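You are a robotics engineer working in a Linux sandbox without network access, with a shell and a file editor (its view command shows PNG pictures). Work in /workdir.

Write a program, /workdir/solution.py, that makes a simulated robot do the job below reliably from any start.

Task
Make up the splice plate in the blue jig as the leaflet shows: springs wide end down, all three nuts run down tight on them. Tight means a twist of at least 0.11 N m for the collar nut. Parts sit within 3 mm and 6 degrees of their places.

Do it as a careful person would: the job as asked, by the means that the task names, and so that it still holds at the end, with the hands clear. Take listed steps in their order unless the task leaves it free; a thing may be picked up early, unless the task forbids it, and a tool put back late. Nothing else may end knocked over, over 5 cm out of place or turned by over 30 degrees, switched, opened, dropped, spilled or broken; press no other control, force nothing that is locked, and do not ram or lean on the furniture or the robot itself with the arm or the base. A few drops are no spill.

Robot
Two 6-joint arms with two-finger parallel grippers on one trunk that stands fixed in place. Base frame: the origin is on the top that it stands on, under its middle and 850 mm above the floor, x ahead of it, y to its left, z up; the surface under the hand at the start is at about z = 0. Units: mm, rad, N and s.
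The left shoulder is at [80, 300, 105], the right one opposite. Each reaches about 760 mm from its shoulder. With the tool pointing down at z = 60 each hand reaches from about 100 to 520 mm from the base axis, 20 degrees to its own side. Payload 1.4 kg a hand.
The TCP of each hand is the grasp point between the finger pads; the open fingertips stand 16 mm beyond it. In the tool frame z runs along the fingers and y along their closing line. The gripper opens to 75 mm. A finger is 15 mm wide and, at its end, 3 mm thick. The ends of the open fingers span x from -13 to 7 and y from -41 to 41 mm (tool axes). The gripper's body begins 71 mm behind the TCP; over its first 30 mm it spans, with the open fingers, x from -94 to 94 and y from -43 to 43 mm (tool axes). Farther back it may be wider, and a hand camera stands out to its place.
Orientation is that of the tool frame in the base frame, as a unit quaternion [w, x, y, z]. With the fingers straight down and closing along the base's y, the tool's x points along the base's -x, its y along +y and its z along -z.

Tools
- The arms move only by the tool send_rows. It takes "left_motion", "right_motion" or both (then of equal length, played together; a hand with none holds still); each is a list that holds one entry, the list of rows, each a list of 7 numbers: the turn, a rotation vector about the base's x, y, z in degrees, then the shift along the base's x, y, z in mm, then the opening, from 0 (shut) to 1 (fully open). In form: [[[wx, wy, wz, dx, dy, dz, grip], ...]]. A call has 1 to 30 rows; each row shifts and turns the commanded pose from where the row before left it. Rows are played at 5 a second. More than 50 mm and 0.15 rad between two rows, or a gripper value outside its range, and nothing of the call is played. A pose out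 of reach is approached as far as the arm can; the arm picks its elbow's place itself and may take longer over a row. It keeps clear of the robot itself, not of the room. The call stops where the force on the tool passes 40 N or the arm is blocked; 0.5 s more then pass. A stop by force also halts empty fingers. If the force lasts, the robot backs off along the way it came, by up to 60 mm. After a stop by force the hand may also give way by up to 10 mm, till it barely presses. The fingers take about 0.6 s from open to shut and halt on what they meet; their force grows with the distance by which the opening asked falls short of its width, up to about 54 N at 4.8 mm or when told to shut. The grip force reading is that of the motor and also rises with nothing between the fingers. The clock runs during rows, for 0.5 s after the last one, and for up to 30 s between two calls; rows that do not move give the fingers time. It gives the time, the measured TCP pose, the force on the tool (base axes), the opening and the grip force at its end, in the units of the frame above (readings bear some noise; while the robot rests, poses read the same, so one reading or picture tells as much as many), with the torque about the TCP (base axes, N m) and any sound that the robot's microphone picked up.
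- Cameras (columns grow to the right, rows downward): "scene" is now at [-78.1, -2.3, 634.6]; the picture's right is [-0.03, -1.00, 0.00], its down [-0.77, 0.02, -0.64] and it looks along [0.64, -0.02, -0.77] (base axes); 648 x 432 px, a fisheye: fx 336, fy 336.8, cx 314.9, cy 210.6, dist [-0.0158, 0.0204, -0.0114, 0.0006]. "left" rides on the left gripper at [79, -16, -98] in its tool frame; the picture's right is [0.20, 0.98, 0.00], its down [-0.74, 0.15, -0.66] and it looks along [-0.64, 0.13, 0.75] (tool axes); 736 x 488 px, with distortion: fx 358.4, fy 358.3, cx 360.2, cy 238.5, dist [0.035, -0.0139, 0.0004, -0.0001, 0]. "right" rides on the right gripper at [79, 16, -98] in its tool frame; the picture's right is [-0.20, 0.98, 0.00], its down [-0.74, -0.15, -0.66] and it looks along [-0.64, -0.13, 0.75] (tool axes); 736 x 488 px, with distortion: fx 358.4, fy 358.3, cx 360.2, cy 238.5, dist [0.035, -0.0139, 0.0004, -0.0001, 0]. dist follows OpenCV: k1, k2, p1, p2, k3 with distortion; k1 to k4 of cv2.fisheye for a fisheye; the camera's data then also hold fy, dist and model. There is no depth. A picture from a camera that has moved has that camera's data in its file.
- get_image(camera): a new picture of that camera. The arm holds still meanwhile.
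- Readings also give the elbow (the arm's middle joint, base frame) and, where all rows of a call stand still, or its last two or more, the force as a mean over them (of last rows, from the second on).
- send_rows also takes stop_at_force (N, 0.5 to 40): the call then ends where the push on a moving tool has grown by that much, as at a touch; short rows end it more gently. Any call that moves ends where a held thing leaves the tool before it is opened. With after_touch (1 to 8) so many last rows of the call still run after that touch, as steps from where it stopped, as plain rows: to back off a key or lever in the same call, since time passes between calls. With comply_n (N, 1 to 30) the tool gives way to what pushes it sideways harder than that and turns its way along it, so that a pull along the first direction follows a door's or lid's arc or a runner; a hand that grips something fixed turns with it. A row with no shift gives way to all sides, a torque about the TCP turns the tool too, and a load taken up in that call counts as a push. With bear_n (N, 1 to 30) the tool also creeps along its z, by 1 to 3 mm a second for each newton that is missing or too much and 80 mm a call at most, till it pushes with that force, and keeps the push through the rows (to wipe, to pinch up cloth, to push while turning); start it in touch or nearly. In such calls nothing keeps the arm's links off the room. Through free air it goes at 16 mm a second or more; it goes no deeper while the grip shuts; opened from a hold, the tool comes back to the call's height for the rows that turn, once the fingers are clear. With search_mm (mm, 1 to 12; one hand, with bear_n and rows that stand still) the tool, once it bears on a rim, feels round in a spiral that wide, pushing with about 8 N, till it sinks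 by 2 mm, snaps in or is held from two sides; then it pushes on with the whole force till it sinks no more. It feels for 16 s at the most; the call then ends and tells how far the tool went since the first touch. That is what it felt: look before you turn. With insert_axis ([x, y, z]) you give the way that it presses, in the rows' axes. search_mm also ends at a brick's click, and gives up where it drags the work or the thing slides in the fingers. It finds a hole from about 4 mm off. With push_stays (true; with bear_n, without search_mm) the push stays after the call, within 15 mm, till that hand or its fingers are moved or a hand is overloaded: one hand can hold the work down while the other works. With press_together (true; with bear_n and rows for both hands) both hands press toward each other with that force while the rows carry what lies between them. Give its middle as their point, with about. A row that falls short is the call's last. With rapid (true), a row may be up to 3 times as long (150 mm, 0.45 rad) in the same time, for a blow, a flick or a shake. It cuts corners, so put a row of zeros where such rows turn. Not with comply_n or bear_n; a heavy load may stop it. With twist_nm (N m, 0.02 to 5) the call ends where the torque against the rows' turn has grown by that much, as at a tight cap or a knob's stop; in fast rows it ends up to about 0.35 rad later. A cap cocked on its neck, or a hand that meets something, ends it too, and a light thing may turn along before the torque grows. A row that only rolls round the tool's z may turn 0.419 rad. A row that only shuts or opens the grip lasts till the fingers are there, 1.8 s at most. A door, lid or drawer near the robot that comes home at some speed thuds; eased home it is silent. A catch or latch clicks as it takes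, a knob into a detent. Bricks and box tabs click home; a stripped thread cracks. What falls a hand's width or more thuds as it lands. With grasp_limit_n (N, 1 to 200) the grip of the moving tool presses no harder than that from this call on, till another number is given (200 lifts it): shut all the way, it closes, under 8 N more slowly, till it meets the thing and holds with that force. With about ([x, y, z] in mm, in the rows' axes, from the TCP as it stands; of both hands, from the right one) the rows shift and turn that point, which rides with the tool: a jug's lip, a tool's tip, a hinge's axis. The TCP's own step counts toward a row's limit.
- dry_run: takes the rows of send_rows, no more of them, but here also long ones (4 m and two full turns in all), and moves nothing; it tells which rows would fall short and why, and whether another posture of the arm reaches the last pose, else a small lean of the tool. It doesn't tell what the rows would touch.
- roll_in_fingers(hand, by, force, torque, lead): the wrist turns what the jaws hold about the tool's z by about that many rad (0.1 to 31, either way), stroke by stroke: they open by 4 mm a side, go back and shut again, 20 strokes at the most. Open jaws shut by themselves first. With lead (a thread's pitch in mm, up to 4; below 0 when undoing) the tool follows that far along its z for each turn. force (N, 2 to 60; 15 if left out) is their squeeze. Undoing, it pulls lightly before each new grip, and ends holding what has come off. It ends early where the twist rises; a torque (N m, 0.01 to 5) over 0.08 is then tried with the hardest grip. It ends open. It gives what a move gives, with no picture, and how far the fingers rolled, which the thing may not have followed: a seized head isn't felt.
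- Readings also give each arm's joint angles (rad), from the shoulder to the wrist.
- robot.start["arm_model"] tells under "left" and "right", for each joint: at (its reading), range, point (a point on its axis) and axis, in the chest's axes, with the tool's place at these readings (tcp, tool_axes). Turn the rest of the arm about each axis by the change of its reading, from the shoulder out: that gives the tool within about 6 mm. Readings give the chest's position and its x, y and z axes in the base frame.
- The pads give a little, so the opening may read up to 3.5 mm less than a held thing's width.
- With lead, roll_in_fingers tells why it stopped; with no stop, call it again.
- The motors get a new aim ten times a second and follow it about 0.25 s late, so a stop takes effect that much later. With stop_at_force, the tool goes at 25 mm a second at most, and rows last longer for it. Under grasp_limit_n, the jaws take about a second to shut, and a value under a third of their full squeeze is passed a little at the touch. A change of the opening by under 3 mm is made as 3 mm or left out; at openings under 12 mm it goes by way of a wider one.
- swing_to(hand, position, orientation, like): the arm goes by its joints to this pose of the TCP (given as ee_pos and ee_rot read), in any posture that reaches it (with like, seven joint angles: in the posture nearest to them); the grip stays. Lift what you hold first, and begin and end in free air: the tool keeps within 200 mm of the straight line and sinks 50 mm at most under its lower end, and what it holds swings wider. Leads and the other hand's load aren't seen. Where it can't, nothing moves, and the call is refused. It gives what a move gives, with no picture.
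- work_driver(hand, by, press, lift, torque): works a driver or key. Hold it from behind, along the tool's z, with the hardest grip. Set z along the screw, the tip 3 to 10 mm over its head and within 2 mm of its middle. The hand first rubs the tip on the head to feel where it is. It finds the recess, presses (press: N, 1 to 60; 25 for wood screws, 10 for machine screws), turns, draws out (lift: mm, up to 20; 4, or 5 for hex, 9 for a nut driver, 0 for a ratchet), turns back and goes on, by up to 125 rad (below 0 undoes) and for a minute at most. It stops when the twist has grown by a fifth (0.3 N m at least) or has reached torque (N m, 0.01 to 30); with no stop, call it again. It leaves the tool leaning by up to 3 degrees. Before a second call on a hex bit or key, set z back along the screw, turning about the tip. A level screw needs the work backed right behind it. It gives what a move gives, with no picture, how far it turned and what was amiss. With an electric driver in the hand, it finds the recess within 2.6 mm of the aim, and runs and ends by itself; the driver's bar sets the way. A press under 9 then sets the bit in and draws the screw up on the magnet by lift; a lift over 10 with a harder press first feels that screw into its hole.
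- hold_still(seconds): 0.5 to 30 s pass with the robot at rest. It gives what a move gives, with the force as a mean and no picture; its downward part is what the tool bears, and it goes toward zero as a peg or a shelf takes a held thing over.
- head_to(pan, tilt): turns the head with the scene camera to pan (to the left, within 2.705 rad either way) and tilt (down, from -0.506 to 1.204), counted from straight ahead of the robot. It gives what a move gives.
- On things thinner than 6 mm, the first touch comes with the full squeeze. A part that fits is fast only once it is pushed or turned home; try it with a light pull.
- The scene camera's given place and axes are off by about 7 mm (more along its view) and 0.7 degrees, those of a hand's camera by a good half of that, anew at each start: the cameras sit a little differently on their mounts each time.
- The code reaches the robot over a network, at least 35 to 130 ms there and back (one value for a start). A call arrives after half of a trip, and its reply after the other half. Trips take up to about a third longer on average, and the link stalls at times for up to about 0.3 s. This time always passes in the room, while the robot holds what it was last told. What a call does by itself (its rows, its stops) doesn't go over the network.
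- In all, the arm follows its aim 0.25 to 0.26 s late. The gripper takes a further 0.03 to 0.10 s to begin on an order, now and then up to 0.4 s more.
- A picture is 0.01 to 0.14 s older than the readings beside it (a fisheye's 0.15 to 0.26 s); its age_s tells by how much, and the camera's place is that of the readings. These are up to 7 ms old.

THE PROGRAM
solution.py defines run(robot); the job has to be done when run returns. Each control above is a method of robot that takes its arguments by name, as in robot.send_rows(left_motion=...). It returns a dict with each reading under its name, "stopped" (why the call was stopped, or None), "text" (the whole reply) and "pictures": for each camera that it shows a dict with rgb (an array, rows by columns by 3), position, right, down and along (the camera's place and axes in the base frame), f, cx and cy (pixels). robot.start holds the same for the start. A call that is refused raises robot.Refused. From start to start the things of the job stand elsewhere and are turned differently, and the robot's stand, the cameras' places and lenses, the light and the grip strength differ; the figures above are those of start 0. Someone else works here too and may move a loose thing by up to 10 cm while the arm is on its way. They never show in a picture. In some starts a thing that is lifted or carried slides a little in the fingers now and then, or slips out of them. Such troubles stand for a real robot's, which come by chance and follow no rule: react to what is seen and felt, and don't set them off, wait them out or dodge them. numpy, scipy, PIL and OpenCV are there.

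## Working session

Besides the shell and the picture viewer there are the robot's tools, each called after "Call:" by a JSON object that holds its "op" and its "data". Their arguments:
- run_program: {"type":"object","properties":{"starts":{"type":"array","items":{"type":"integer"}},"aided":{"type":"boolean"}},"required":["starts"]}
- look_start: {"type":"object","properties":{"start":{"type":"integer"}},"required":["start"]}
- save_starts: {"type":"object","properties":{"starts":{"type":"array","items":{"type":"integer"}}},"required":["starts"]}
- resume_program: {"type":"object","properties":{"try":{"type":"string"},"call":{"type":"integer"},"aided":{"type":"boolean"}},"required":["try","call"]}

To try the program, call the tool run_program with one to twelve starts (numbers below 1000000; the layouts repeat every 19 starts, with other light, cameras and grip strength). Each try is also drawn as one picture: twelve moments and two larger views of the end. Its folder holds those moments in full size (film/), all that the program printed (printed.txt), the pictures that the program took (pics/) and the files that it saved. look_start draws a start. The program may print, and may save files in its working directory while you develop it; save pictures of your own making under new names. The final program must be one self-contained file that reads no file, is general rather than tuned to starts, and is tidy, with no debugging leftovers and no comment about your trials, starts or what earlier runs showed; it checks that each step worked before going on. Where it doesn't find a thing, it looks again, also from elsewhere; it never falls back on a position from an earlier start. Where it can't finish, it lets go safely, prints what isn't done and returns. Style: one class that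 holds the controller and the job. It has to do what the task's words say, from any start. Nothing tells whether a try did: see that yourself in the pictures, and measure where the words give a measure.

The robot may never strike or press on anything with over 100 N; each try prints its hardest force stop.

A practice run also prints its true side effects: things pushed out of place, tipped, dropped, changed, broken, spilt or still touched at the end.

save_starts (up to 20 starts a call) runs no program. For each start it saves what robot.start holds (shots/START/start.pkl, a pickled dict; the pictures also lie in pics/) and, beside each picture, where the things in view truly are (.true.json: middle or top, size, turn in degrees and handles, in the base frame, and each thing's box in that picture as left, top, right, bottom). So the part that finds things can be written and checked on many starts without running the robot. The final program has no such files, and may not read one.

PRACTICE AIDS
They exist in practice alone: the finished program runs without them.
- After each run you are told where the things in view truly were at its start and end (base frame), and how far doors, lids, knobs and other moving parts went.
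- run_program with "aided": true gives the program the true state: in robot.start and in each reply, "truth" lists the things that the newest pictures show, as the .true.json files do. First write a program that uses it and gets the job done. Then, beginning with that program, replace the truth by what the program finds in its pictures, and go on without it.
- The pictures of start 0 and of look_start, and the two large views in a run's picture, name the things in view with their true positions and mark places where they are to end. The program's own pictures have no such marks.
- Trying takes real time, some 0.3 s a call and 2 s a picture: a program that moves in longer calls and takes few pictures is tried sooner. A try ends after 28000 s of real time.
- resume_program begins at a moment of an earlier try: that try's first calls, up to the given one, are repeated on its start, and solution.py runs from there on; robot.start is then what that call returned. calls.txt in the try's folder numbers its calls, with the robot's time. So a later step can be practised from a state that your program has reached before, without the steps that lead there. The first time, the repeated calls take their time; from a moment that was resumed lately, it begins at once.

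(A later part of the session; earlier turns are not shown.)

```bash
cd /workdir; cat src/40_arm.py src/50_job.py src/55_motion.py
```

```text
# ------------------------------------------------------------------------------------------ arm
# Joint angles: azimuth, shoulder, elbow bend, wrist pitch, wrist yaw, roll.

SHOULDER_OUT, SHOULDER_UP, UPPER_ARM, FOREARM, WRIST_LINK = 20.0, 105.0, 264.05, 252.2, 74.0
ELBOW_KINK = np.radians(13.77)
WRIST_IN_TOOL = np.array([-43.0, 0.0, -167.0])
JOINT_LOW = np.radians([-140, -85, 14, -86, -86, -116])
JOINT_HIGH = np.radians([140, 115, 158, 86.5, 86, 116])
DOWN = np.diag([-1.0, 1.0, -1.0])
STILL = np.zeros(6)
TUCKED = np.radians([-19, 95, 78, 0])
TRAVEL_HEIGHT, APPROACH = 100.0, 55.0
STRIDE, PRESS, MOST_LAG, TOUCH = 2.5, 4.0, 6.0, 6.0
SURVEY = ((-40, 130), (-20, 310), (100, 440), (190, 340), (50, 0),
          (-40, -130), (-20, -330), (100, -250), (110, -430), (200, -340))
LOOKOUTS = np.array([(x, y, 20.0) for x, y in (*SURVEY, *product(range(-110, 280, 40), range(-480, 481, 40)))])
LOOKOUTS = LOOKOUTS[leaflet_solid(LOOKOUTS) > 10]
SWINGS, HEADINGS = (0, 55, -55), range(0, 360, 30)


def arm_points(base, joints):
    """The elbow, the wrist's pitch joint and the wrist's centre."""
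    azimuth, shoulder, bend, pitch = joints[:4]
    slopes = shoulder + np.array([0, bend, bend + ELBOW_KINK + pitch])
    lengths = np.array([UPPER_ARM, FOREARM, WRIST_LINK])
    out = SHOULDER_OUT + np.cumsum(lengths * np.sin(slopes))
    return np.c_[base[0] + out * np.cos(azimuth), base[1] + out * np.sin(azimuth),
                 SHOULDER_UP + np.cumsum(lengths * np.cos(slopes))]


def spin(axis, angle):
    cos, sin, (i, j) = np.cos(angle), np.sin(angle), ((axis + 1) % 3, (axis + 2) % 3)
    matrix = np.eye(3)
    matrix[i, i], matrix[i, j], matrix[j, i], matrix[j, j] = cos, -sin, sin, cos
    return matrix


def tool_pose(base, joints):
    rotation = (spin(2, joints[0]) @ spin(1, joints[1:4].sum() + ELBOW_KINK)
                @ spin(0, joints[4]) @ spin(2, joints[5]))
    return pose_of(arm_points(base, joints)[2] - rotation @ WRIST_IN_TOOL, rotation)


def joints_for(base, pose):
    """The joint angles for a tool pose; beyond reach the elbow comes out straight."""
    wrist = apply(pose, WRIST_IN_TOOL) - [base[0], base[1], SHOULDER_UP]
    azimuth = np.arctan2(wrist[1], wrist[0])
    local = spin(2, -azimuth) @ pose[:3, :3]
    slope = np.arctan2(local[0, 2], local[2, 2]) % (2 * np.pi)
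    out = np.hypot(*wrist[:2]) - SHOULDER_OUT - WRIST_LINK * np.sin(slope)
    up = wrist[2] - WRIST_LINK * np.cos(slope)
    bend = np.arccos(np.clip((out ** 2 + up ** 2 - UPPER_ARM ** 2 - FOREARM ** 2) / (2 * UPPER_ARM * FOREARM), -1, 1))
    shoulder = np.arctan2(out, up) - np.arctan2(FOREARM * np.sin(bend), UPPER_ARM + FOREARM * np.cos(bend))
    return np.array([azimuth, shoulder, bend, slope - shoulder - bend - ELBOW_KINK,
                     np.arcsin(np.clip(-local[1, 2], -1, 1)), np.arctan2(local[1, 0], local[1, 1])])


def pointing(yaw, lean=0.0, sway=0.0):
    """The tool's rotation: fingers down, leaning away from the camera and swayed along their closing line."""
    return spin(2, np.radians(yaw)) @ DOWN @ spin(1, -np.radians(lean)) @ spin(0, np.radians(sway))


def joint_errors(joints, errors):
    """How far the true joint angles are from those read: six offsets, and four joints' sag."""
    slopes = np.cumsum(joints[1:4]) + [0, 0, ELBOW_KINK]
    lever = np.sin(slopes)
    sag = [0, lever[0] + 0.7 * lever[1] - 1, lever[1] - 1 + 0.4 * lever[2], lever[2], np.sin(joints[4]), 0]
    return np.radians(errors[:6] + np.r_[0, errors[6:10], 0] * sag)


ERROR_SIGMAS = np.r_[1.2, 2.0, 2.5, 2.5, 2.0, 3.0, 0.8, 0.8, 0.8, 0.8, 1.5, 1.5, 1.5]


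# ------------------------------------------------------------------------------------------ job

class SpliceJob:
    """Drives both arms through the leaflet's steps, checking each with the hand cameras."""

    def __init__(self, robot):
        self.robot = robot
        self.troubles = (RuntimeError, ValueError, cv2.error, robot.Refused)
        self.reading = robot.start
        self.stand = np.eye(4)
        self.state = np.zeros(3 + 2 * len(ERROR_SIGMAS))
        self.covariance = np.diag(np.r_[12.0, 12.0, 2.0, ERROR_SIGMAS, ERROR_SIGMAS] ** 2)
        self.arms = []
        for index, side in enumerate(('left', 'right')):
            first = 3 + index * len(ERROR_SIGMAS)
            arm = SimpleNamespace(side=side, base=np.array(robot.start['arm_model'][side]['point'][0][:2]),
                                  errors=slice(first, first + len(ERROR_SIGMAS)), trim=np.eye(4), grip=1.0,
                                  calibrated=False, held=None, parked=False, last_view=pose_of(EZ * 999))
            arm.mount = inverse(self.read_pose(arm)) @ camera_pose(robot.start['pictures'][side])
            self.arms.append(arm)
        self.loose, self.fitted, self.lost_at, self.vacated = [], [], None, []
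        self.unseen, self.tried, self.touch_ups = dict.fromkeys(SWINGS, LOOKOUTS), [], 0

    # ------------------------------------------------------------------ readings and calibration

    def read_pose(self, arm):
        w, x, y, z = self.reading[f'{arm.side}_ee_rot']
        return pose_of(self.reading[f'{arm.side}_ee_pos'], Rotation.from_quat([x, y, z, w]).as_matrix())

    def opening(self, arm):
        return self.reading[f'{arm.side}_width']

    def footing(self, state):
        """The robot's base frame within the jig's frame."""
        return pose_of((*state[:2], 0), spin(2, np.radians(state[2]))) @ self.stand

    def modelled(self, arm, joints, state):
        errors = state[arm.errors]
        true = tool_pose(arm.base, joints + joint_errors(joints, errors))
        return self.footing(state) @ true @ pose_of(errors[10:])

    def tool(self, arm):
        """Where the tool truly is."""
        return arm.trim @ self.modelled(arm, joints_for(arm.base, self.read_pose(arm)), self.state)

    def joints_at(self, arm, pose):
        """The joint readings at which the tool truly has this pose."""
        errors = self.state[arm.errors]
        true = joints_for(arm.base, inverse(arm.trim @ self.footing(self.state)) @ pose @ pose_of(-errors[10:]))
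        return true - joint_errors(true - joint_errors(true, errors), errors)

    def look(self, arm):
        """Takes a picture with the hand's camera and corrects the arm's model by what is fixed in it."""
        picture = self.robot.get_image(camera=arm.side)['pictures'][arm.side]
        arm.trim = np.eye(4)
        view = make_view(picture, arm.mount)
        self.mask_gripper(view, self.opening(arm))
        view.arm = arm
        self.register(view)
        arm.last_view = view.tool
        return view

    @staticmethod
    def mask_gripper(view, opening):
        """Marks what the gripper hides in a view whose pose is still that in the tool frame."""
        rail = [(x, y, z) for x in (10, -95) for y in (-opening / 2 - 26, opening / 2 + 26) for z in (-57, -68)]
        solids = [finger_corners(opening, side)[:, i:i + 2].reshape(-1, 3)
                  for side in (-1, 1) for i in range(len(FINGER_Z) - 1)]
        for corners in solids + [rail]:
            cv2.fillConvexPoly(view.clear, cv2.convexHull(project(view, corners).round().astype(np.int32)), 0)
        view.clear = cv2.erode(view.clear, np.ones((9, 9), np.uint8))

    def calibrate_mount(self, arm, pictures):
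        """Finds how the camera sits on the hand from pictures of the open fingers; tells whether it did."""
        edges = finger_edges(self.opening(arm))
        views = [make_view(picture, arm.mount) for picture in pictures]
        grain = cv2.GaussianBlur(np.mean([view.grain for view in views], 0), (0, 0), 1.2)
        right, down, along = arm.mount[:3, :3].T
        _, shift = max((best_shifts(views[0], edges, shift_grid(11, 0.5, (right, down)) + depth * along, grain)[0]
                        for depth in np.arange(-12, 12.1, 3)), key=lambda best: best[0])
        fingers = fit_pose(views, lambda view, pose: placed(pose, edges), pose_of(shift), np.eye(4),
                           spread(5, 5, 5, 0.3, 0.3, 0.3), (4, 3, 2, 2, 2))
        if max(support(view, placed(fingers, edges))[0] for view in views) < 0.4:
            return False
        arm.mount = inverse(fingers) @ arm.mount
        return True

    def register(self, view):
        """Sets the view's pose by the jig and the board in it: one Kalman update of the arm's model."""
        arm = view.arm
        joints = joints_for(arm.base, self.read_pose(arm))
        expected = self.modelled(arm, joints, self.state)
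        slopes = np.zeros((6, len(self.state)))
        for index in [0, 1, 2, *range(arm.errors.start, arm.errors.stop)]:
            changed = self.modelled(arm, joints, self.state + 0.01 * np.eye(len(self.state))[index])
            slopes[:, index] = step_between(expected, changed) / 0.01
        doubt = slopes @ self.covariance @ slopes.T + np.diag(np.square([1.0, 1.0, 1.0, 0.3, 0.3, 0.3]))
        stiffness = np.linalg.inv(doubt)
        view.pose = expected @ arm.mount
        eye, solid = view.pose[:3, 3], self.screen(arm, expected)
        board = unhidden(board_edges(), eye, solid, 300)
        border, fine = unhidden(blue_edges(eye), eye, solid, 60), unhidden(jig_edges(), eye, solid, 60)
        blue, green = blueness(view), greenness(view)
        widest = np.clip(4 * np.sqrt(np.trace(doubt[:3, :3])), 20, 60)
        tool = expected
        for reach in [*np.geomspace(widest, 5, 2 + int(widest / 10)), 3, 2, 2]:
            sets = (((border, blue), (board, green)) if reach > 4 else ((fine, None), (board, None)))
            found = [find_edges(view, edges, reach, shade) for edges, shade in sets]
            found = [(points, distance, -gradient) for points, distance, gradient in found]
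            step, information = solve_step(found, tool[:3, 3], stiffness, step_between(expected, tool), reach / 2.5)
            tool = nudged(tool, step)
            view.pose = tool @ arm.mount
        view.anchored = support(view, fine)[0] > 0.4
        if arm.calibrated or view.anchored:
            gain = self.covariance @ slopes.T
            self.state = self.state + gain @ stiffness @ step_between(expected, tool)
            self.covariance -= gain @ information @ np.linalg.inv(np.eye(6) + doubt @ information) @ gain.T
            arm.trim = tool @ inverse(self.modelled(arm, joints, self.state))
        view.tool = self.tool(arm)
        view.pose = view.tool @ arm.mount
        view.opening = self.opening(arm)

    def screen(self, arm, tool, but=None):
        """The solid of all that is known to hide things from a hand's camera."""
        things = [(thing.kind, thing.pose) for thing in self.fitted if thing is not but]
        if arm.held and arm.held is not but:
            things.append((arm.held.kind, tool @ arm.held.pose))

        def solid(points):
            return np.min([jig_solid(points), leaflet_solid(points) - 4]
                          + [kind.solid(apply(inverse(pose), points)) - 1 for kind, pose in things], 0)
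        return solid

    # ------------------------------------------------------------------------------------ motion

    def play(self, arm, steps, **options):
        """Plays steps of the tool in the base frame; tells whether they all ran before a twist ended them."""
        rows = [[*map(float, step[3:]), *map(float, step[:3]), float(arm.grip)] for step in steps]
        for first in range(0, len(rows), 30):
            self.reading = self.robot.send_rows(**{f'{arm.side}_motion': [rows[first:first + 30]]}, **options)
            stopped = self.reading['stopped']
            if arm.held and (self.opening(arm) < arm.held.width - 6 or 'left the tool' in (stopped or '')):
                name, arm.held, self.lost_at = arm.held.kind.name, None, self.tool(arm)[:3, 3]
                raise RuntimeError(f'the {name} slipped out of the fingers')
            if stopped and 'twist_nm' in options and ('twist' in stopped or 'torque' in stopped):
                return False
            if stopped:
                raise RuntimeError(f'the {arm.side} arm was stopped: {stopped}')
        return True

    def step_to(self, arm, pose):
        return step_between(self.read_pose(arm), tool_pose(arm.base, self.joints_at(arm, pose)))

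    def glide(self, arm, pose, pace=20.0, rest=0):
        """Moves the tool straight to a pose, by pace mm a row."""
        step = self.step_to(arm, pose)
        count = int(max(np.linalg.norm(step[:3]) / pace, np.linalg.norm(step[3:]) / min(pace / 2, 8))) + 1
        self.play(arm, [step / count] * count + [STILL] * rest)

    def settle(self, arm, pose, within=0.7, tries=5):
        """Works off what friction and sag leave between the tool and a pose."""
        for _ in range(tries):
            step = self.step_to(arm, pose)
            miss = max(np.linalg.norm(step[:3] * [1, 1, 0.6]), 1.5 * np.linalg.norm(step[3:]))
            if miss < within:
                break
            if miss > 8:
                self.glide(arm, pose, 8, rest=1)
            else:
                self.play(arm, [step * max(0.55, 1 - 1 / miss), STILL])

    def sweep(self, arm, *poses):
        """Moves through poses with all joints turning evenly."""
        joints, path = joints_for(arm.base, self.read_pose(arm)), []
        for pose in poses:
            goal = self.joints_at(arm, pose)
            path += [tool_pose(arm.base, joints + share * (goal - joints)) for share in np.linspace(0, 1, 61)]
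            joints = goal
        steps, last = [], path[0]
        for pose in path:
            step = step_between(last, pose)
            if np.linalg.norm(step[:3]) > 25 or np.linalg.norm(step[3:]) > 4.5 or pose is path[-1]:
                steps.append(step)
                last = pose
        self.play(arm, steps + [STILL])

    def set_opening(self, arm, width, **options):
        arm.grip = np.clip(width / FULL_OPENING, 0, 1)
        self.play(arm, [STILL] * 3, **options)

    def push(self, arm, way):
        """The force with which the tool presses along a way."""
        return -way @ self.footing(self.state)[:3, :3] @ self.reading[f'{arm.side}_wrist_force']

    def advance(self, arm, goal, way=-EZ, gate=None, free=0.0, press=False):
        """Feels the tool along a way to a pose, and tells how many mm short of it it was stopped.

        The line is held until the gate, that many mm before the goal; from there the parts guide it.
        The strides are longer while more than free mm are left. The push is let off unless it is to press.
        """
        lag, waits, least, heading = 0.0, 0, np.inf, np.r_[way @ self.footing(self.state)[:3, :3], 0, 0, 0]
        left = (goal[:3, 3] - self.tool(arm)[:3, 3]) @ way
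        while left > 0.6:
            aside = 0.55 * self.step_to(arm, shifted(goal, -left * way))
            ahead = max(min(STRIDE, 0.85 * left), min(8.0, 0.7 * (left - free)) if free else 0)
            if gate is not None and left - ahead < gate:
                if left > gate - 0.7 and np.linalg.norm(aside[:3]) > 0.35 and waits < 4:
                    ahead, waits = max(0.0, left - gate - 0.5), waits + 1
                elif left < gate - 3:
                    aside *= 0.3
            self.play(arm, [aside + ahead * heading])
            now = (goal[:3, 3] - self.tool(arm)[:3, 3]) @ way
            lag, left, least = max(0.0, lag + ahead - (left - now)), now, min(least + 0.5, self.push(arm, way))
            if lag > MOST_LAG or (self.push(arm, way) > least + TOUCH and lag > 1):
                if not press:
                    self.play(arm, [-0.8 * lag * heading])
                break
        return left

    def roll(self, arm, start, degrees, pace, sink=0.0, **options):
        """Turns the tool from a pose about the upright through its TCP; tells whether it got all the way."""
        path = [tool_pose(arm.base, self.joints_at(arm, nudged(start, share * np.r_[0, 0, -sink, 0, 0, degrees])))
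                for share in np.linspace(0, 1, 2 + int(abs(degrees) / pace))]
        return self.play(arm, [step_between(*pair) for pair in zip(path, path[1:])] + [STILL], **options)
```

```bash
cd /workdir; cat src/60_plan.py src/65_moves.py
```

```text
    # ---------------------------------------------------------------------------------- planning

    def fixed_room(self, points):
        """How near points come to the leaflet, the jig, the wooden rests, the bench's clutter or the robot."""
        robot = [tube(points - self.base_of(arm), 52, -99, 0, 170) for arm in self.arms]
        return np.min([leaflet_solid(points) - 7, jig_solid(points) - 0.5, rests_solid(points) - 1,
                       clutter_solid(points), *robot])

    def parts_about(self, but):
        """Points on all the parts but one."""
        return np.vstack([EZ * -999] + [points_on(thing) for thing in without(self.loose + self.fitted, but)])

    def ground(self, points):
        """The solid of all that a part may lie on or against."""
        plates = [box(apply(inverse(thing.pose), points), 125, 24, -99, PLATE.height)
                  for thing in self.loose + self.fitted if thing.kind is PLATE]
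        feet = [box(points - self.base_of(arm), 42, 105, -99, 99) for arm in self.arms]
        return np.min([fixtures_solid(points), leaflet_solid(points), clutter_solid(points), *plates, *feet], 0)

    def room(self, poses, opening, load=None, but=None):
        """The room that a hand and its load have at these poses, and their height over the board or bench."""
        cloud = np.array([apply(pose, self.outline(opening, load)) for pose in poses])
        spare, parts = self.fixed_room(cloud), self.parts_about(but)
        for pose in poses:
            near = apply(inverse(pose), parts[np.linalg.norm(parts - pose[:3, 3], axis=1) < 190])
            spare = min(spare, hand_solid(near, opening).min(initial=99) - 1.5)
            if load:
                spare = min(spare, load.kind.solid(apply(inverse(load.pose), near)).min(initial=99))
        return spare, board_solid(cloud).min()

    def strain(self, arm, pose):
        """How awkward a pose is for the arm's joints; infinite beyond their limits."""
        joints = self.joints_at(arm, pose)
        slack = np.degrees(np.minimum(joints - JOINT_LOW, JOINT_HIGH - joints))
        if slack.min() < 0:
            return np.inf
        links = apply(self.footing(self.state), arm_points(arm.base, joints))
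        if leaflet_solid(np.vstack([np.linspace(*links[:2], 6), links[2]])).min() < 48:
            return np.inf
        return np.clip(np.array([5, 5, 25, 4, 5, 12]) - slack, 0, None) @ [1, 1, 0.6, 1.5, 1, 0.5]

    def eased(self, arm, pose):
        """The pose, leant outward about the fingertips and drawn in, as far as the arm's joints demand."""
        for _ in range(12):
            joints = self.joints_at(arm, pose)
            outward, aside, _ = (self.footing(self.state)[:3, :3] @ spin(2, joints[0])).T
            excess = np.degrees(joints[3] - JOINT_HIGH[3]) + 1
            if excess > 0.1:
                pose = backed(nudged(backed(pose, -FINGER_TIP), np.r_[0, 0, 0, -excess * aside]), FINGER_TIP)
            elif joints[2] < JOINT_LOW[2] + 0.03:
                pose = shifted(pose, -5 * outward)
            else:
                break
        return pose

    @staticmethod
    def outline(opening, load):
        """Points on a hand and on its load, in the tool frame."""
        return np.vstack([hand_points(round(opening))] + ([points_on(load)] if load else []))

    def free_way(self, arm, poses):
        """The least room on the way through these poses when the joints turn evenly."""
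        joints = [self.joints_at(arm, pose) for pose in poses]
        way = [arm.trim @ self.modelled(arm, angles, self.state) for start, end in zip(joints, joints[1:])
               for angles in np.linspace(start, end, 3 + int(np.abs(end - start).max() / 0.05))[1:-1]]
        return min(self.room(way, max(self.opening(arm), arm.grip * FULL_OPENING), arm.held))

    def lifted(self, arm, pose):
        """The pose raised till the hand and its load pass over all that stands on the board."""
        bottom = apply(pose, self.outline(self.opening(arm), arm.held))[:, 2].min()
        return self.eased(arm, shifted(pose, EZ * max(0.0, TRAVEL_HEIGHT - bottom)))

    def tucked(self, arm, pose):
        """A pose near the arm's own base, in the same direction and with the same roll."""
        joints = self.joints_at(arm, pose)
        return self.modelled(arm, np.r_[joints[0], TUCKED, joints[5]], self.state)

    def route(self, arm, goal):
        """Takes the hand to a pose in free air, round the leaflet if need be."""
        def ways_out(pose):
            high = self.lifted(arm, pose)
            back = shifted(high, EX * min(0.0, max(-130.0, 10 - high[0, 3])))
            return [[], [high], [high, back], [high, back, self.tucked(arm, back)], [high, self.tucked(arm, high)]]

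        if gap(self.tool(arm), goal) > 80:
            arm.trim = np.eye(4)
        start, goal, best = self.tool(arm), self.eased(arm, goal), (-np.inf, None)
        needed = min(self.room([start, goal], self.opening(arm), arm.held))
        needed = min(12.0, needed - 0.2 * abs(needed))
        for way in sorted((out + back[::-1] for out, back in product(ways_out(start), ways_out(goal))), key=len):
            if best[0] < needed and all(self.strain(arm, pose) < np.inf for pose in way):
                best = max(best, (self.free_way(arm, [start, *way, goal]), way), key=lambda found: found[0])
        if best[0] < min(0.0, needed) - 3:
            raise RuntimeError(f'there is no free way for the {arm.side} arm')
        self.sweep(arm, *best[1], goal)

    def park(self, arm):
        if not arm.parked:
            self.route(arm, self.modelled(arm, np.r_[np.sign(arm.base[1]) * 0.7, TUCKED, 0], self.state))
            arm.parked = True

    def travel(self, arm, goal):
        """Takes the hand to a pose in free air, with the other one out of its way."""
        self.park(*without(self.arms, arm))
        arm.parked = False
        self.route(arm, goal)

    def vantage(self, arm, point, distance, swing=0.0):
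        """The cost and the pose of the best view of a point, turned by about swing from straight on."""
        aim = apply(arm.mount, distance * unit(np.array([0, -0.33, 1])))
        ahead = bearing(point - apply(self.footing(self.state), [*arm.base, 0]))
        best = (np.inf, None)
        for cost, yaw, lean in sorted((abs(yaw - swing) / 10 + abs(lean) / 3, yaw, lean)
                                      for yaw in range(-90, 91, 15) for lean in range(-20, 51, 10)):
            if cost >= best[0]:
                break
            rotation = pointing(ahead + yaw, lean)
            pose = pose_of(point - rotation @ aim, rotation)
            cost += self.strain(arm, pose)
            sight = np.linspace(point, apply(pose, arm.mount[:3, 3]), 20)
            if cost < best[0] and leaflet_solid(sight).min() > 5:
                if apply(pose, hand_points(FULL_OPENING))[:, 2].min() > 75 and self.room([pose], FULL_OPENING)[0] > 12:
                    best = (cost, pose)
        return best

    # ------------------------------------------------------------------------------ getting ready

    def find_jig(self):
        """Draws both hands back and finds the jig with the head's camera."""
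        for arm in self.arms:
            pose = self.read_pose(arm)
            joints = joints_for(arm.base, pose)
            self.glide(arm, shifted(pose, EX * min(0.0, 240 - pose[0, 3])), 30)
            self.sweep(arm, tool_pose(arm.base, np.r_[np.sign(arm.base[1]) * 0.7, TUCKED, joints[5]]))
            arm.parked = True
        best = (0.0, None)
        for pan in (0.2, 0.8, -0.5):
            self.reading = self.robot.head_to(pan=pan, tilt=0.9)
            self.reading = self.robot.hold_still(seconds=0.5)
            picture = self.robot.get_image(camera='scene')['pictures']['scene']
            best = max(best, jig_in(make_view(picture, camera_pose(picture))), key=lambda found: found[0])
            if best[0] > 0.45:
                break
        if best[0] < 0.15:
            raise RuntimeError('the jig was not found')
        self.stand = inverse(best[1])

    def calibrate(self, arm):
        """Learns how the camera sits on the hand and how far the joints' readings are off."""
        pictures, mounted, good = [self.robot.start['pictures'][arm.side]], False, 0
        near = np.clip(self.base_of(arm)[1], -80, 80)
        for y, distance, swing in ((near / 2, 270, 0), (near, 230, 55), (near, 230, -55), (0, 240, 0), (near, 300, 25)):
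            _, pose = self.vantage(arm, np.array([0, y, JIG_TOP]), distance, swing)
            if pose is not None and good < 3:
                if not mounted:
                    pictures.append(self.robot.get_image(camera=arm.side)['pictures'][arm.side])
                    mounted = self.calibrate_mount(arm, pictures)
                self.travel(arm, pose)
                good += self.look(arm).anchored
                arm.calibrated = mounted and good > 0

    # ------------------------------------------------------------------------------ finding parts

    def missing(self, least_match):
        """The kinds of which not all parts are set in, or known with this match and likely to be real."""
        known = self.fitted + [thing for thing in self.loose if thing.match > least_match and promising(thing)]
        return [kind for kind in STEPS if sum(thing.kind is kind for thing in known) < kind.count]

    def note(self, thing):
        """Keeps a thing that was seen, unless something that is better known has its place."""
        if thing.match > FAINT and not any(clash(thing, other) for other in self.fitted):
            rivals = [other for other in self.loose if clash(thing, other)]
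            if thing.match > best_of(rivals).match:
                denials = sum(np.linalg.norm(middle(thing.kind, thing.pose) - point) < 21 for point in self.vacated)
                thing.failures = max([denials] + [other.failures for other in rivals])
                self.loose = [other for other in self.loose if not clash(thing, other)] + [thing]

    def quiet(self, view, but=None):
        """The view without the fixtures and without the parts that are surely known, but for one."""
        things = self.fitted + [thing for thing in without(self.loose, but) if thing.match > SURE]
        plates = [placed(thing.pose, plate_edges(EZ)) for thing in things if thing.kind is PLATE]
        return hushed(view, np.vstack([fixture_edges(), *plates]),
                      [thing for thing in things if thing.kind is not PLATE])

    def scan(self, view):
        """Notes the loose parts that a picture shows."""
        if PLATE in self.missing(0.7):
            self.note(find_plate(view))
        kinds, tried = without(self.missing(np.inf), PLATE), [EZ * 999]
        for _ in range(14):
            rest = self.quiet(view)
            spots = [spot for spot in busy_spots(rest) if np.linalg.norm(spot - tried, axis=1).min() > 18]
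            if not spots:
                break
            tried.append(spots[0])
            thing = recognise(rest, spots[0], kinds, self.ground)
            shown = in_sight(view, project(view, points_on(thing))).mean() if thing.kind else 0
            if shown > (0.7 if thing.match > SURE else 0.93):
                self.note(thing)

    def inspect_point(self, point, distance, swing=0.0):
        """A picture of a point from the hand that sees it best, or None."""
        views = [(*self.vantage(arm, point, distance, swing), arm) for arm in self.working()]
        _, pose, arm = min(views, key=lambda view: view[0] + 3 * view[2].parked)
        if pose is None:
            return None
        arm.grip = 1.0
        self.travel(arm, pose)
        return self.look(arm)

    def search(self, kinds, least_match, swings=SWINGS, near=None):
        """Looks over the board, or only near a point, until all of these kinds are known with this match."""
        for swing in swings:
            while len(self.unseen[swing]) and any(kind in kinds for kind in self.missing(least_match)):
                point, rest = self.unseen[swing][0], self.unseen[swing][1:]
                if near is not None and np.linalg.norm((point - near)[:2]) > 110:
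                    break
                view = self.inspect_point(point, 270, swing)
                self.unseen[swing] = rest[~well_seen(view, rest)] if view else rest
                if view:
                    self.scan(view)

    # ---------------------------------------------------------------------------- choosing a move

    def awkwardness(self, arm, pose, opening, thing, give=0.0):
        """The cost of having the hand at a pose by a thing; infinite where it cannot be there."""
        cost = self.strain(arm, pose)
        if cost == np.inf:
            return cost
        spare, ground = self.room([pose], opening, but=thing)
        return cost + 1.5 * max(0.0, 7 - spare) + max(0.0, -ground) if min(spare, ground + 3) > -give else np.inf

    def grips(self, thing, most_lean=180):
        """The grips that the arms can take on a loose thing, the easiest first."""
        kind, up, tilt, found = thing.kind, thing.pose[2, :3], lean_of(thing.pose), []
        level_line = bearing(up) if 8 < tilt < 172 else 0.0
        for way in kind.holds:
            down, depth = -EZ, way.depth
            if tilt > 60:
                down, depth = -up, min(depth, apply(thing.pose, EZ * way.level)[2] - lowest(kind, thing.pose) - 0.6)
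            for yaw, lean in product(np.arange(0, 360, way.step) + level_line * (way.step < 20),
                                     [lean for lean in way.leans if abs(lean) <= most_lean]):
                rotation = pointing(yaw, lean)
                (_, across, along), (x, _, z) = up @ rotation, down @ rotation
                if along > -0.55 or abs(across) > 0.33 or z < 0.3:
                    continue
                bite = min(way.bite, (depth - max(FINGER_NEAR * x, FINGER_FAR[-1] * x)) / z)
                pose = pose_of(EZ * way.level - rotation[:, 2] * (FINGER_TIP - bite), rotation)
                tool = thing.pose @ pose
                # Fingers that close across the plate would find no floor beside a washer that lies on it.
                if kind is WASHER and on_jig(thing) and abs(tool[1, 1]) < 0.9:
                    continue
                cost = way.cost + np.degrees(np.arccos(min(-along, 1))) / 5 + 25 * abs(across)
                cost += 6 * sum(np.linalg.norm(step_between(tool, other)) < 20 for other in self.tried)
                if tilt < 60:
                    # The camera sees a bolt's head best when the fingers close along it.
                    cost += abs(lean) / 12 + 5 * rotation[1, 1] ** 2 if kind is BOLT else abs(lean) / 4
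                found += [SimpleNamespace(arm=arm, pose=pose, hold=way, lean=lean, taking=None, opening=way.width + spare,
                                          cost=cost + self.detour(arm, tool) + extra)
                          for arm, (spare, extra) in product(self.working(), ((19, 0), (11, 4)))]
        return sorted(found, key=lambda grip: grip.cost)

    def detour(self, arm, pose):
        """The cost of turning a hand that is already near to this pose; the most for one that is not."""
        step = step_between(arm.last_view, pose)
        return 6.0 if np.linalg.norm(step[:3]) > 90 else min(6.0, np.linalg.norm(step[3:]) / 4)

    def best_move(self, thing, grips, goals_for):
        """Of the grips the one that is best both to take and to reach one of its goals with; or None."""
        best, onward = (np.inf, None), {}
        for grip in grips:
            if grip.cost >= best[0]:
                break
            if grip.taking is None:
                pose = thing.pose @ grip.pose
                grip.taking = self.strain(grip.arm, backed(pose, 25)) / 2
                grip.taking += self.awkwardness(grip.arm, pose, grip.opening, thing) if grip.taking < np.inf else 0
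            key = (grip.arm.side, id(grip.hold), grip.lean, round(bearing(grip.pose[:3, 1])) % thing.kind.repeat)
            if grip.cost + grip.taking < best[0]:
                if key not in onward:
                    onward[key], _ = self.best_goal(grip.arm, thing, inverse(grip.pose), goals_for(grip),
                                                    grip.hold.width + 11)
                best = min(best, (grip.cost + grip.taking + onward[key], grip), key=lambda found: found[0])
        return best[1] and SimpleNamespace(grip=best[1], goals_for=goals_for, direct=False)

    def best_goal(self, arm, thing, held, goals, opening):
        """Of the poses for a part that is held so, the cost of the best and that pose."""
        best = (np.inf, None)
        for cost, goal in goals:
            pose = goal @ inverse(held)
            if cost < best[0] and pose[2, 2] < -0.5:
                roll = self.joints_at(arm, pose)[5]
                cost += self.strain(arm, shifted(pose, EZ * 12)) / 2 + abs(roll + (1.6 if thing.kind is NUT else 0))
                if cost < best[0]:
                    cost += self.awkwardness(arm, pose, opening, thing)
                best = min(best, (cost, goal), key=lambda found: found[0])
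        return best

    @staticmethod
    def seats(kind, place):
        """The like poses of a part as it enters its place, each with its cost."""
        height = max(kind.seat, kind.mouth - 20) + 3
        return [(0.0, pose_of((0, place, height), turn(EZ, yaw + 90))) for yaw in range(0, 360, kind.repeat)]

    def direct_move(self, thing, place):
        """The best move that takes an upright thing straight to a place, or None."""
        kind = thing.kind
        arms = [self.nearest_arm(EY * place)] if kind is NUT else self.arms
        grips = [grip for grip in self.grips(thing, kind.most_lean)
                 if grip.hold.width == kind.holds[0].width and any(grip.arm is arm for arm in arms)]
        return self.best_move(thing, grips, lambda _: self.seats(kind, place))

    def relay_spots(self, thing, place):
        """Free points on the board from which a part can be taken straight to a place, each with its cost."""
        arm, now = self.nearest_arm(EY * place), thing.pose
        base, parts, spots = self.base_of(arm), np.vstack([self.parts_about(thing), *self.vacated[-3:]]), []
        for x, y in product((-66, -20, 30, 190), range(-390, 391, 30)):
            spot = np.array([x, y, BOARD_TOP])
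            distance = np.linalg.norm(spot - now[:3, 3])
            spare = min(self.fixed_room(spot + shift_grid(20, 10) + [0, 0, 9]),
                        np.linalg.norm(parts[:, :2] - spot[:2], axis=1).min() - 30)
            if spare > 6 and np.linalg.norm(spot - base) > 170 and (distance > 25 or lean_of(now) > 8):
                strain = self.strain(arm, pose_of(spot + [0, 0, 22], pointing(bearing(spot - base))))
                thing.pose = pose_of(spot)
                if strain < np.inf and self.direct_move(thing, place):
                    spots.append((strain + max(0.0, 25 - spare) / 2 + distance / 60, spot))
                thing.pose = now
        return sorted(spots, key=lambda spot: spot[0])

    def working(self):
        return [arm for arm in self.arms if arm.calibrated]

    def nearest_arm(self, point):
        return min(self.working(), key=lambda arm: np.linalg.norm(point - self.base_of(arm)))

    def base_of(self, arm):
        return apply(self.footing(self.state), [*arm.base, 0])

    def lay_goals(self, kind, grip, tilts, spots, headings=HEADINGS):
        """Poses on the spots for a gripped part, tilted about the fingers' closing line toward the headings."""
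        goals, reaches = [], [np.linalg.norm(spot - self.base_of(grip.arm)) for _, spot in spots]
        near = [(cost + max(0.0, reach - 360) / 10, spot) for (cost, spot), reach in zip(spots, reaches) if reach < 470]
        for (cost, spot), tilt in product(sorted(near, key=lambda spot: spot[0])[:4], tilts):
            rotation = turn(EY, tilt) @ turn(EZ, 90 - bearing(grip.pose[:3, 1]))
            drop = lowest(kind, pose_of((0, 0, 0), rotation))
            for heading in headings:
                pose = pose_of((0, 0, -drop), turn(EZ, heading + 180 * (tilt < 0)) @ rotation)
                goals.append((cost + abs(tilt) / 4, shifted(pose, spot - middle(kind, pose) * [1, 1, 0])))
        return sorted(goals, key=lambda goal: goal[0])

    def stand_up(self, thing, grips, spots):
        """The best move that leaves a thing upright on one of the spots, or None."""
        return self.best_move(thing, grips, partial(self.lay_goals, thing.kind, tilts=thing.kind.rights_from, spots=spots))

    def turn_over(self, thing, grips, spots):
        """A move that leaves a thing on its side, where and how it can then be stood up; or None."""
        kind, now, tilts = thing.kind, thing.pose, (thing.kind.side, -thing.kind.side)
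        for spot, heading in product(spots[:12:2], range(0, 360, 45)):
            goals_for = partial(self.lay_goals, kind, tilts=tilts, spots=[spot], headings=[heading])
            move = self.best_move(thing, grips, goals_for)
            if move:
                thing.pose = goals_for(move.grip)[0][1]
                onward = self.stand_up(thing, self.grips(thing), spots)
                thing.pose = now
                if onward and onward.grip.taking < 12:
                    return move
        return None

    def plan(self, thing, place):
        """The next move for a loose thing: into the jig if it can, else to where it lies better; or None."""
        kind = thing.kind
        move = (lean_of(thing.pose) < 8 or kind in (PLATE, WASHER)) and self.direct_move(thing, place)
        if move:
            move.direct = True
        elif kind is not PLATE:
            grips, spots = self.grips(thing), self.relay_spots(thing, place)
            move = self.stand_up(thing, grips, spots) or (kind.side and self.turn_over(thing, grips, spots))
        return move
```

```bash
cd /workdir; cat src/70_measure.py src/75_handle.py
```

```text
    # --------------------------------------------------------------------------------- measuring

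    @staticmethod
    def refit(view, thing, screen=None):
        """A loose thing fitted anew, near to where and how it was last seen."""
        kind, level = thing.kind, abs(thing.pose[2, 2]) > 0.99
        poses = [pose_of(thing.pose[:3, 3], rotation) for family in kind.attitudes for rotation in family
                 if level and rotation[2, 2] * thing.pose[2, 2] > 0.98]
        poses = poses or [nudged(thing.pose, np.r_[0, 0, 0, 0, 0, yaw]) for yaw in (-4, 0, 4)]
        tilt = 0.7 if level else 4
        return best_fit(view, kind, poses, shift_grid(13, 1), (3, 3, 2, tilt, tilt, 15), screen)

    def locate(self, view, thing, doubt=False):
        """Measures a loose thing in a close picture that does not hide it; in doubt, also how it may lie otherwise."""
        kind, screen = thing.kind, self.screen(view.arm, view.tool)
        if shown_share(view, thing, screen) < 0.5 and not on_jig(thing):
            return
        rest = view if kind is PLATE or on_jig(thing) else self.quiet(view, thing)
        best = self.refit(rest, thing, screen)
        enough = FAIR if on_jig(thing) else SURE if not doubt else 0.75 if lean_of(thing.pose) < 8 else np.inf
        if best.match < enough:
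            other = (find_plate(view) if kind is PLATE else
                     recognise(self.quiet(view, thing), middle(kind, thing.pose), [kind], self.ground, 16))
            best = other if other.match > max(FAINT, best.match - 0.04 * doubt) else best
        if best.match < FAINT and (best.match < TRACE or thing.match < FAIR or is_bare_board(view, best)):
            self.forget(thing)
            self.scan(view)
            raise RuntimeError(f'the {kind.name} is no longer where it was seen')
        same = np.linalg.norm(middle(kind, best.pose) - middle(kind, thing.pose)) < 8
        thing.pose, thing.match = best.pose, max(best.match, same * thing.match)
        # A thing that was misjudged from afar may be known twice.
        for other in without(self.loose, thing):
            if other.kind is kind and gap(other.pose, thing.pose) < 70 and shown_share(view, other, screen) > 0.8:
                if self.refit(hushed(view, fixture_edges(), [thing]), other, screen).match < TRACE:
                    self.loose = without(self.loose, other)

    def forget(self, thing):
        """Drops a thing from those that are known; if it was surely there, it is sought round that place."""
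        self.loose = without(self.loose, thing)
        self.vacated.append(middle(thing.kind, thing.pose))
        if thing.match > FAIR:
            self.lost_at = self.vacated[-1]

    def check_load(self, view):
        """Measures how the held part lies in the fingers, in which it may have slid or swung."""
        arm, tool = view.arm, view.tool
        kind, pose = arm.held.kind, tool @ arm.held.pose
        bare = SimpleNamespace(**{**vars(view), 'clear': np.ones_like(view.clear)})
        others = self.screen(arm, tool, arm.held)

        def screen(points):
            return np.minimum(finger_solid(apply(inverse(tool), points), view.opening) - 0.8, others(points))

        across, pad = tool[:3, 1], backed(tool, 3 - FINGER_TIP)
        down = unit(-EZ + across[2] * across)
        axes = np.array([np.cross(across, down), across, down]).T
        sigmas = (2, 0.5, 1.5, 0.7, 2.5, 4 if kind in (BOLT, SPRING) else 0.7)
        depths, yaws = (range(-6, 31, 3), (-20, 0, 20)) if kind is BOLT else (range(-6, 10, 3), [0])
        best = refined(bare, kind, pose, sigmas, screen, axes)
        for slides, pitches, margin in ((depths if kind is BOLT else [0], [0], 0.04), (depths, [0], 0.1),
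                                        (depths, [-4, 4] if kind is PLATE else [-30, -14, 14, 30], 0.14)):
            if margin < 0.1 or best.match < 0.38:
                starts = [nudged(pad, np.r_[slide * down, pitch * across]) @ inverse(pad) @ pose
                          @ pose_of(rotation=turn(EZ, yaw)) for slide, pitch, yaw in product(slides, pitches, yaws)]
                other = best_fit(bare, kind, starts, shift_grid(5, 0.7, [axes[:, 0]]), sigmas, screen, axes)
                best = other if other.match > max(best.match + margin, FAINT) else best
        arm.held.match = best.match
        if best.match > TRACE:
            arm.held.pose = inverse(tool) @ best.pose

    def check_bolt(self, view, place):
        """Measures where the tip of the bolt at a place is, by what shows of it above the other parts."""
        bolt, *above = [thing for thing in self.fitted if thing.place == place or thing.kind is PLATE]
        top = max(thing.kind.seat + thing.kind.height for thing in above)
        others = self.screen(view.arm, view.tool, bolt)
        upright = pose_of((*bolt.pose[:2, 3], BOLT.seat), turn(EZ, 90))
        fit = refined(view, BOLT, upright, (1.2, 1.2, 0.3, 0.3, 0.3, 2),
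                      lambda points: np.minimum(others(points), points[..., 2] - top - 1))
        if fit.match > 0.3:
            bolt.pose = fit.pose
        return apply(bolt.pose, EZ * BOLT.height)[:2]

    def check_seat(self, view, kind, place):
        """The part of this kind as a picture shows it at a place: on its seat, or stuck on its way there."""
        screen, rotations = self.screen(view.arm, view.tool), [turn(EZ, 90)]
        if kind in (SPRING, NUT):
            rotations = kind.attitudes[0]
        heights = np.arange(kind.seat, NUT_DOWN - 1, -2.5) if kind is NUT else [kind.seat]
        poses = [pose_of((0, place, height), rotation) for height, rotation in product(heights, rotations)]
        sigmas = (2, 2, 1.5 if kind is NUT else 0.3, 0.7, 0.7, 15 if len(rotations) > 1 else 2)
        seated = best_fit(view, kind, poses, shift_grid(2 if kind in (BOLT, NUT) else 5, 0.7), sigmas, screen)
        if kind is not BOLT:
            return seated
        poses = [nudged(pose_of((0, place, height), turn(EZ, 90)), np.r_[0, 0, 0, turn_step])
                 for height, turn_step in product((FRAME_TOP - 4, FRAME_TOP), shift_grid(20, 10))]
        stuck = best_fit(view, kind, poses, shift_grid(4, 1), (2, 2, 1, 4, 4, 6), screen)
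        return stuck if stuck.match > seated.match + 0.06 else seated

    def inspect_place(self, kind, place, seen=NOTHING):
        """The best sight of a part of this kind at a place, from as many sides as it takes."""
        for swing in SWINGS:
            view = seen.match < FAIR and self.inspect_point(np.array([0, place, kind.seat + 10]), 190, swing)
            if view:
                seen = best_of([seen, self.check_seat(view, kind, place)])
        return seen

    # ---------------------------------------------------------------------------------- handling

    def approach(self, thing, place):
        """Brings a hand over a loose thing and measures it; returns the move that is planned for it."""
        glances = 0
        for visit in range(5):
            before = thing.pose
            move = (visit or thing.failures < 2 or has_entered(thing, place)) and self.plan(thing, place)
            if move:
                arm = move.grip.arm
                arm.grip = min(1.0, move.grip.opening / FULL_OPENING)
                self.travel(arm, backed(before @ move.grip.pose, APPROACH))
                view = self.look(arm)
            elif glances < 2:
                glances += 1
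                view = self.inspect_point(middle(thing.kind, before), 210, SWINGS[(thing.failures + glances + 1) % 3])
            else:
                break
            if view:
                self.locate(view, thing, doubt=True)
            if move and self.follow(thing, before, move.grip):
                return move
        raise RuntimeError(f'the {thing.kind.name} cannot be gripped where it lies')

    def follow(self, thing, before, grip):
        """Carries a grip over to a thing's new measure; tells whether that is near enough for the grip to do."""
        repeat = thing.kind.repeat if thing.kind.repeat > 15 and lean_of(before) < 60 else 2
        goal = max((thing.pose @ pose_of(rotation=turn(EZ, own)) for own in range(0, 360, repeat)),
                   key=lambda pose: np.sum(pose[:3, :3] * before[:3, :3])) @ grip.pose
        step, grip.pose = step_between(before @ grip.pose, goal), inverse(thing.pose) @ goal
        return (np.linalg.norm(step[:3]) < 14 and np.linalg.norm(step[3:]) < 12
                and self.awkwardness(grip.arm, goal, grip.opening, thing, give=2) < np.inf)

    def take(self, thing, grip):
        """Closes the hand on a loose thing that it is over."""
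        arm, kind, before = grip.arm, thing.kind, thing.pose
        self.glide(arm, backed(before @ grip.pose, kind.height - grip.hold.level + grip.hold.bite + 6), 8, rest=1)
        self.locate(self.look(arm), thing)
        goal = pose_of(middle(kind, thing.pose) - middle(kind, before)) @ before @ grip.pose
        self.tried.append(goal)
        # A part that lies flat is gripped with the fingertips just off what it lies on, which they feel for.
        beyond = 3.5 if grip.hold.bite < 3 else 0.0
        short = self.advance(arm, backed(goal, -beyond), goal[:3, 2], free=4 + beyond)
        if short > 8:
            raise RuntimeError(f'the fingers met something on their way to the {kind.name}')
        if beyond:
            self.ease_off(arm)
        elif short < 1:
            self.settle(arm, goal, 1.5, 2)
        self.set_opening(arm, 0, grasp_limit_n=kind.squeeze)
        if abs(self.opening(arm) - grip.hold.width) > 3.5:
            raise RuntimeError(f'the fingers closed badly on the {kind.name}')
        held, yaw = inverse(self.tool(arm)) @ thing.pose, bearing(thing.pose[:3, 0])
        held[1, 3] -= apply(held, EZ * grip.hold.level)[1]
        arm.held = SimpleNamespace(kind=kind, pose=held, width=self.opening(arm), home=thing.pose,
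                                   facing=turn(EZ, yaw - wrapped(yaw - 90, kind.repeat)), failures=thing.failures)
        self.loose, self.tried = without(self.loose, thing), self.tried[:-1]

    def ease_off(self, arm):
        """Raises the tool until it has just left what it pressed on."""
        start = self.tool(arm)[2, 3]
        for _ in range(6):
            if self.tool(arm)[2, 3] < start + 0.4:
                self.play(arm, [np.r_[0, 0, 0.6, 0, 0, 0]])

    def lift(self, arm, height=30.0):
        self.glide(arm, self.eased(arm, shifted(self.tool(arm), EZ * height)), 6)

    def withdraw(self, arm, wider=14.0):
        """Opens the fingers and draws the hand back along them."""
        self.set_opening(arm, self.opening(arm) + wider)
        self.glide(arm, backed(self.tool(arm), 25), 6)
        self.glide(arm, self.eased(arm, backed(self.tool(arm), APPROACH - 25)), 10, rest=1)

    def let_go(self, arm):
        """Leaves the held thing where it is, among the loose ones, and returns it."""
        thing, arm.held = arm.held, None
        thing.pose, thing.match = self.tool(arm) @ thing.pose, 1.0
        self.loose.append(thing)
        self.withdraw(arm)
        return thing

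    def lay_down(self, arm, goals_for):
        """Sets the held part down at the best of the poses that suit its grip, else where it came from."""
        self.check_load(self.look(arm))
        goals = goals_for(SimpleNamespace(arm=arm, pose=inverse(arm.held.pose)))
        _, goal = self.best_goal(arm, arm.held, arm.held.pose, goals, self.opening(arm) + 12)
        goal = arm.held.home if goal is None else goal
        self.travel(arm, shifted(goal, EZ * 40) @ inverse(arm.held.pose))
        self.check_load(self.look(arm))
        self.glide(arm, shifted(goal, EZ * 14) @ inverse(arm.held.pose), 8)
        for _ in range(3):
            if self.advance(arm, shifted(goal, EZ * -12) @ inverse(arm.held.pose)) < 18:
                break
        thing = self.let_go(arm)
        self.locate(self.look(arm), thing, doubt=True)

    @staticmethod
    def over(arm, spot, height):
        """The tool's pose that holds its part upright over a spot, with its underside at a height."""
        return pose_of((*spot, height), arm.held.facing) @ inverse(arm.held.pose)

    def underside(self, arm):
        return (self.tool(arm) @ arm.held.pose)[2, 3]

    def wriggle(self, arm):
        """Presses the held part lightly, and circles and twists it, so that it slips off a rim that it sticks on."""
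        start, share = self.underside(arm), np.linspace(0, 1, 25)
        swell, angle, zero = np.sin(np.pi * share), 4 * np.pi * share, np.zeros(25)
        path = np.c_[2.8 * swell * np.cos(angle), 2.8 * swell * np.sin(angle), -PRESS * np.minimum(1, 5 * share),
                     zero, zero, arm.held.kind.twist * swell * np.sin(1.5 * angle)]
        self.play(arm, [*np.diff(path, axis=0), STILL])
        self.play(arm, [np.r_[0, 0, 0.8 * max(0.0, PRESS + self.underside(arm) - start), 0, 0, 0]])

    def enter(self, arm, place):
        """Brings the held part over its place and feels it into the pocket or onto the bolt."""
        kind, spot = arm.held.kind, (0, place)
        _, seat = self.best_goal(arm, arm.held, arm.held.pose, self.seats(kind, place), self.opening(arm) + 12)
        if seat is None:
            raise RuntimeError(f'the {kind.name} lies awkwardly in the fingers')
        arm.held.facing = seat[:3, :3]
        self.travel(arm, self.over(arm, spot, kind.mouth + 32))
        view = self.look(arm)
        self.check_load(view)
        if kind not in (BOLT, PLATE):
            spot = self.check_bolt(view, place)
        for aim in np.add(spot, ((0, 0), (0, 0), (1.5, 0), (-1.5, 0), (0, 1.5), (0, -1.5))):
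            self.advance(arm, self.over(arm, aim, kind.mouth + 7), free=3)
            self.check_load(self.look(arm))
            inside = self.over(arm, aim, kind.mouth - 6)
            if self.advance(arm, inside, gate=7.5, press=kind is NUT) > 2 and kind is not NUT:
                self.wriggle(arm)
                self.advance(arm, inside, gate=np.inf)
            if self.underside(arm) < entry_height(kind):
                return
            self.glide(arm, self.over(arm, aim, kind.mouth + 16), 6)
        raise RuntimeError(f'the {kind.name} does not enter its place')

    def lower(self, arm, place):
        """Brings a part that has entered its place down on the middle of its seat."""
        kind, spot = arm.held.kind, (0, place)
        gate = np.inf if kind in (BOLT, PLATE) else None
        if kind is not BOLT:
            self.advance(arm, self.over(arm, spot, kind.seat + 7), gate=gate, free=3)
            self.check_load(self.look(arm))
            self.settle(arm, self.over(arm, spot, max(self.underside(arm), kind.seat + 4)), 0.6, 4)
        for allowance in (3, 4.5, 4.5):
            self.advance(arm, self.over(arm, spot, kind.seat - 10), gate=gate)
            if self.underside(arm) < kind.seat + allowance:
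                if kind is not PLATE:
                    self.settle(arm, self.over(arm, spot, self.underside(arm) + 0.5), 0.6, 4)
                return
            if gate:
                self.wriggle(arm)
        raise RuntimeError(f'the {kind.name} does not go down to its seat')

    def lower_washer(self, arm, place):
        """Brings a washer down its bolt. The fingertips reach below it, and stay off the plate lest they drag it."""
        for clearance in (4.0, 2.2):
            tips = apply(self.tool(arm), hand_points(round(self.opening(arm))))[:, 2].min()
            goal = self.over(arm, (0, place), WASHER.seat + clearance + max(0.0, self.underside(arm) - tips))
            if self.advance(arm, goal, free=3) > 5:
                raise RuntimeError('the washer does not go down to its seat')
            if clearance > 3:
                self.check_load(self.look(arm))
        if lean_of(self.tool(arm) @ arm.held.pose) > 12:
            raise RuntimeError('the washer has swung in the fingers')
        self.settle(arm, goal, 0.5, 4)

    def release(self, arm, place):
        """Lets go of a part on its seat, and measures how it sits there."""
        thing = self.let_go(arm)
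        seen = self.inspect_place(thing.kind, place, self.check_seat(self.look(arm), thing.kind, place))
        if seen.match < FAINT:
            self.forget(thing)
            raise RuntimeError(f'the {thing.kind.name} has not stayed at its place')
        thing.pose = seen.pose
        return thing
```

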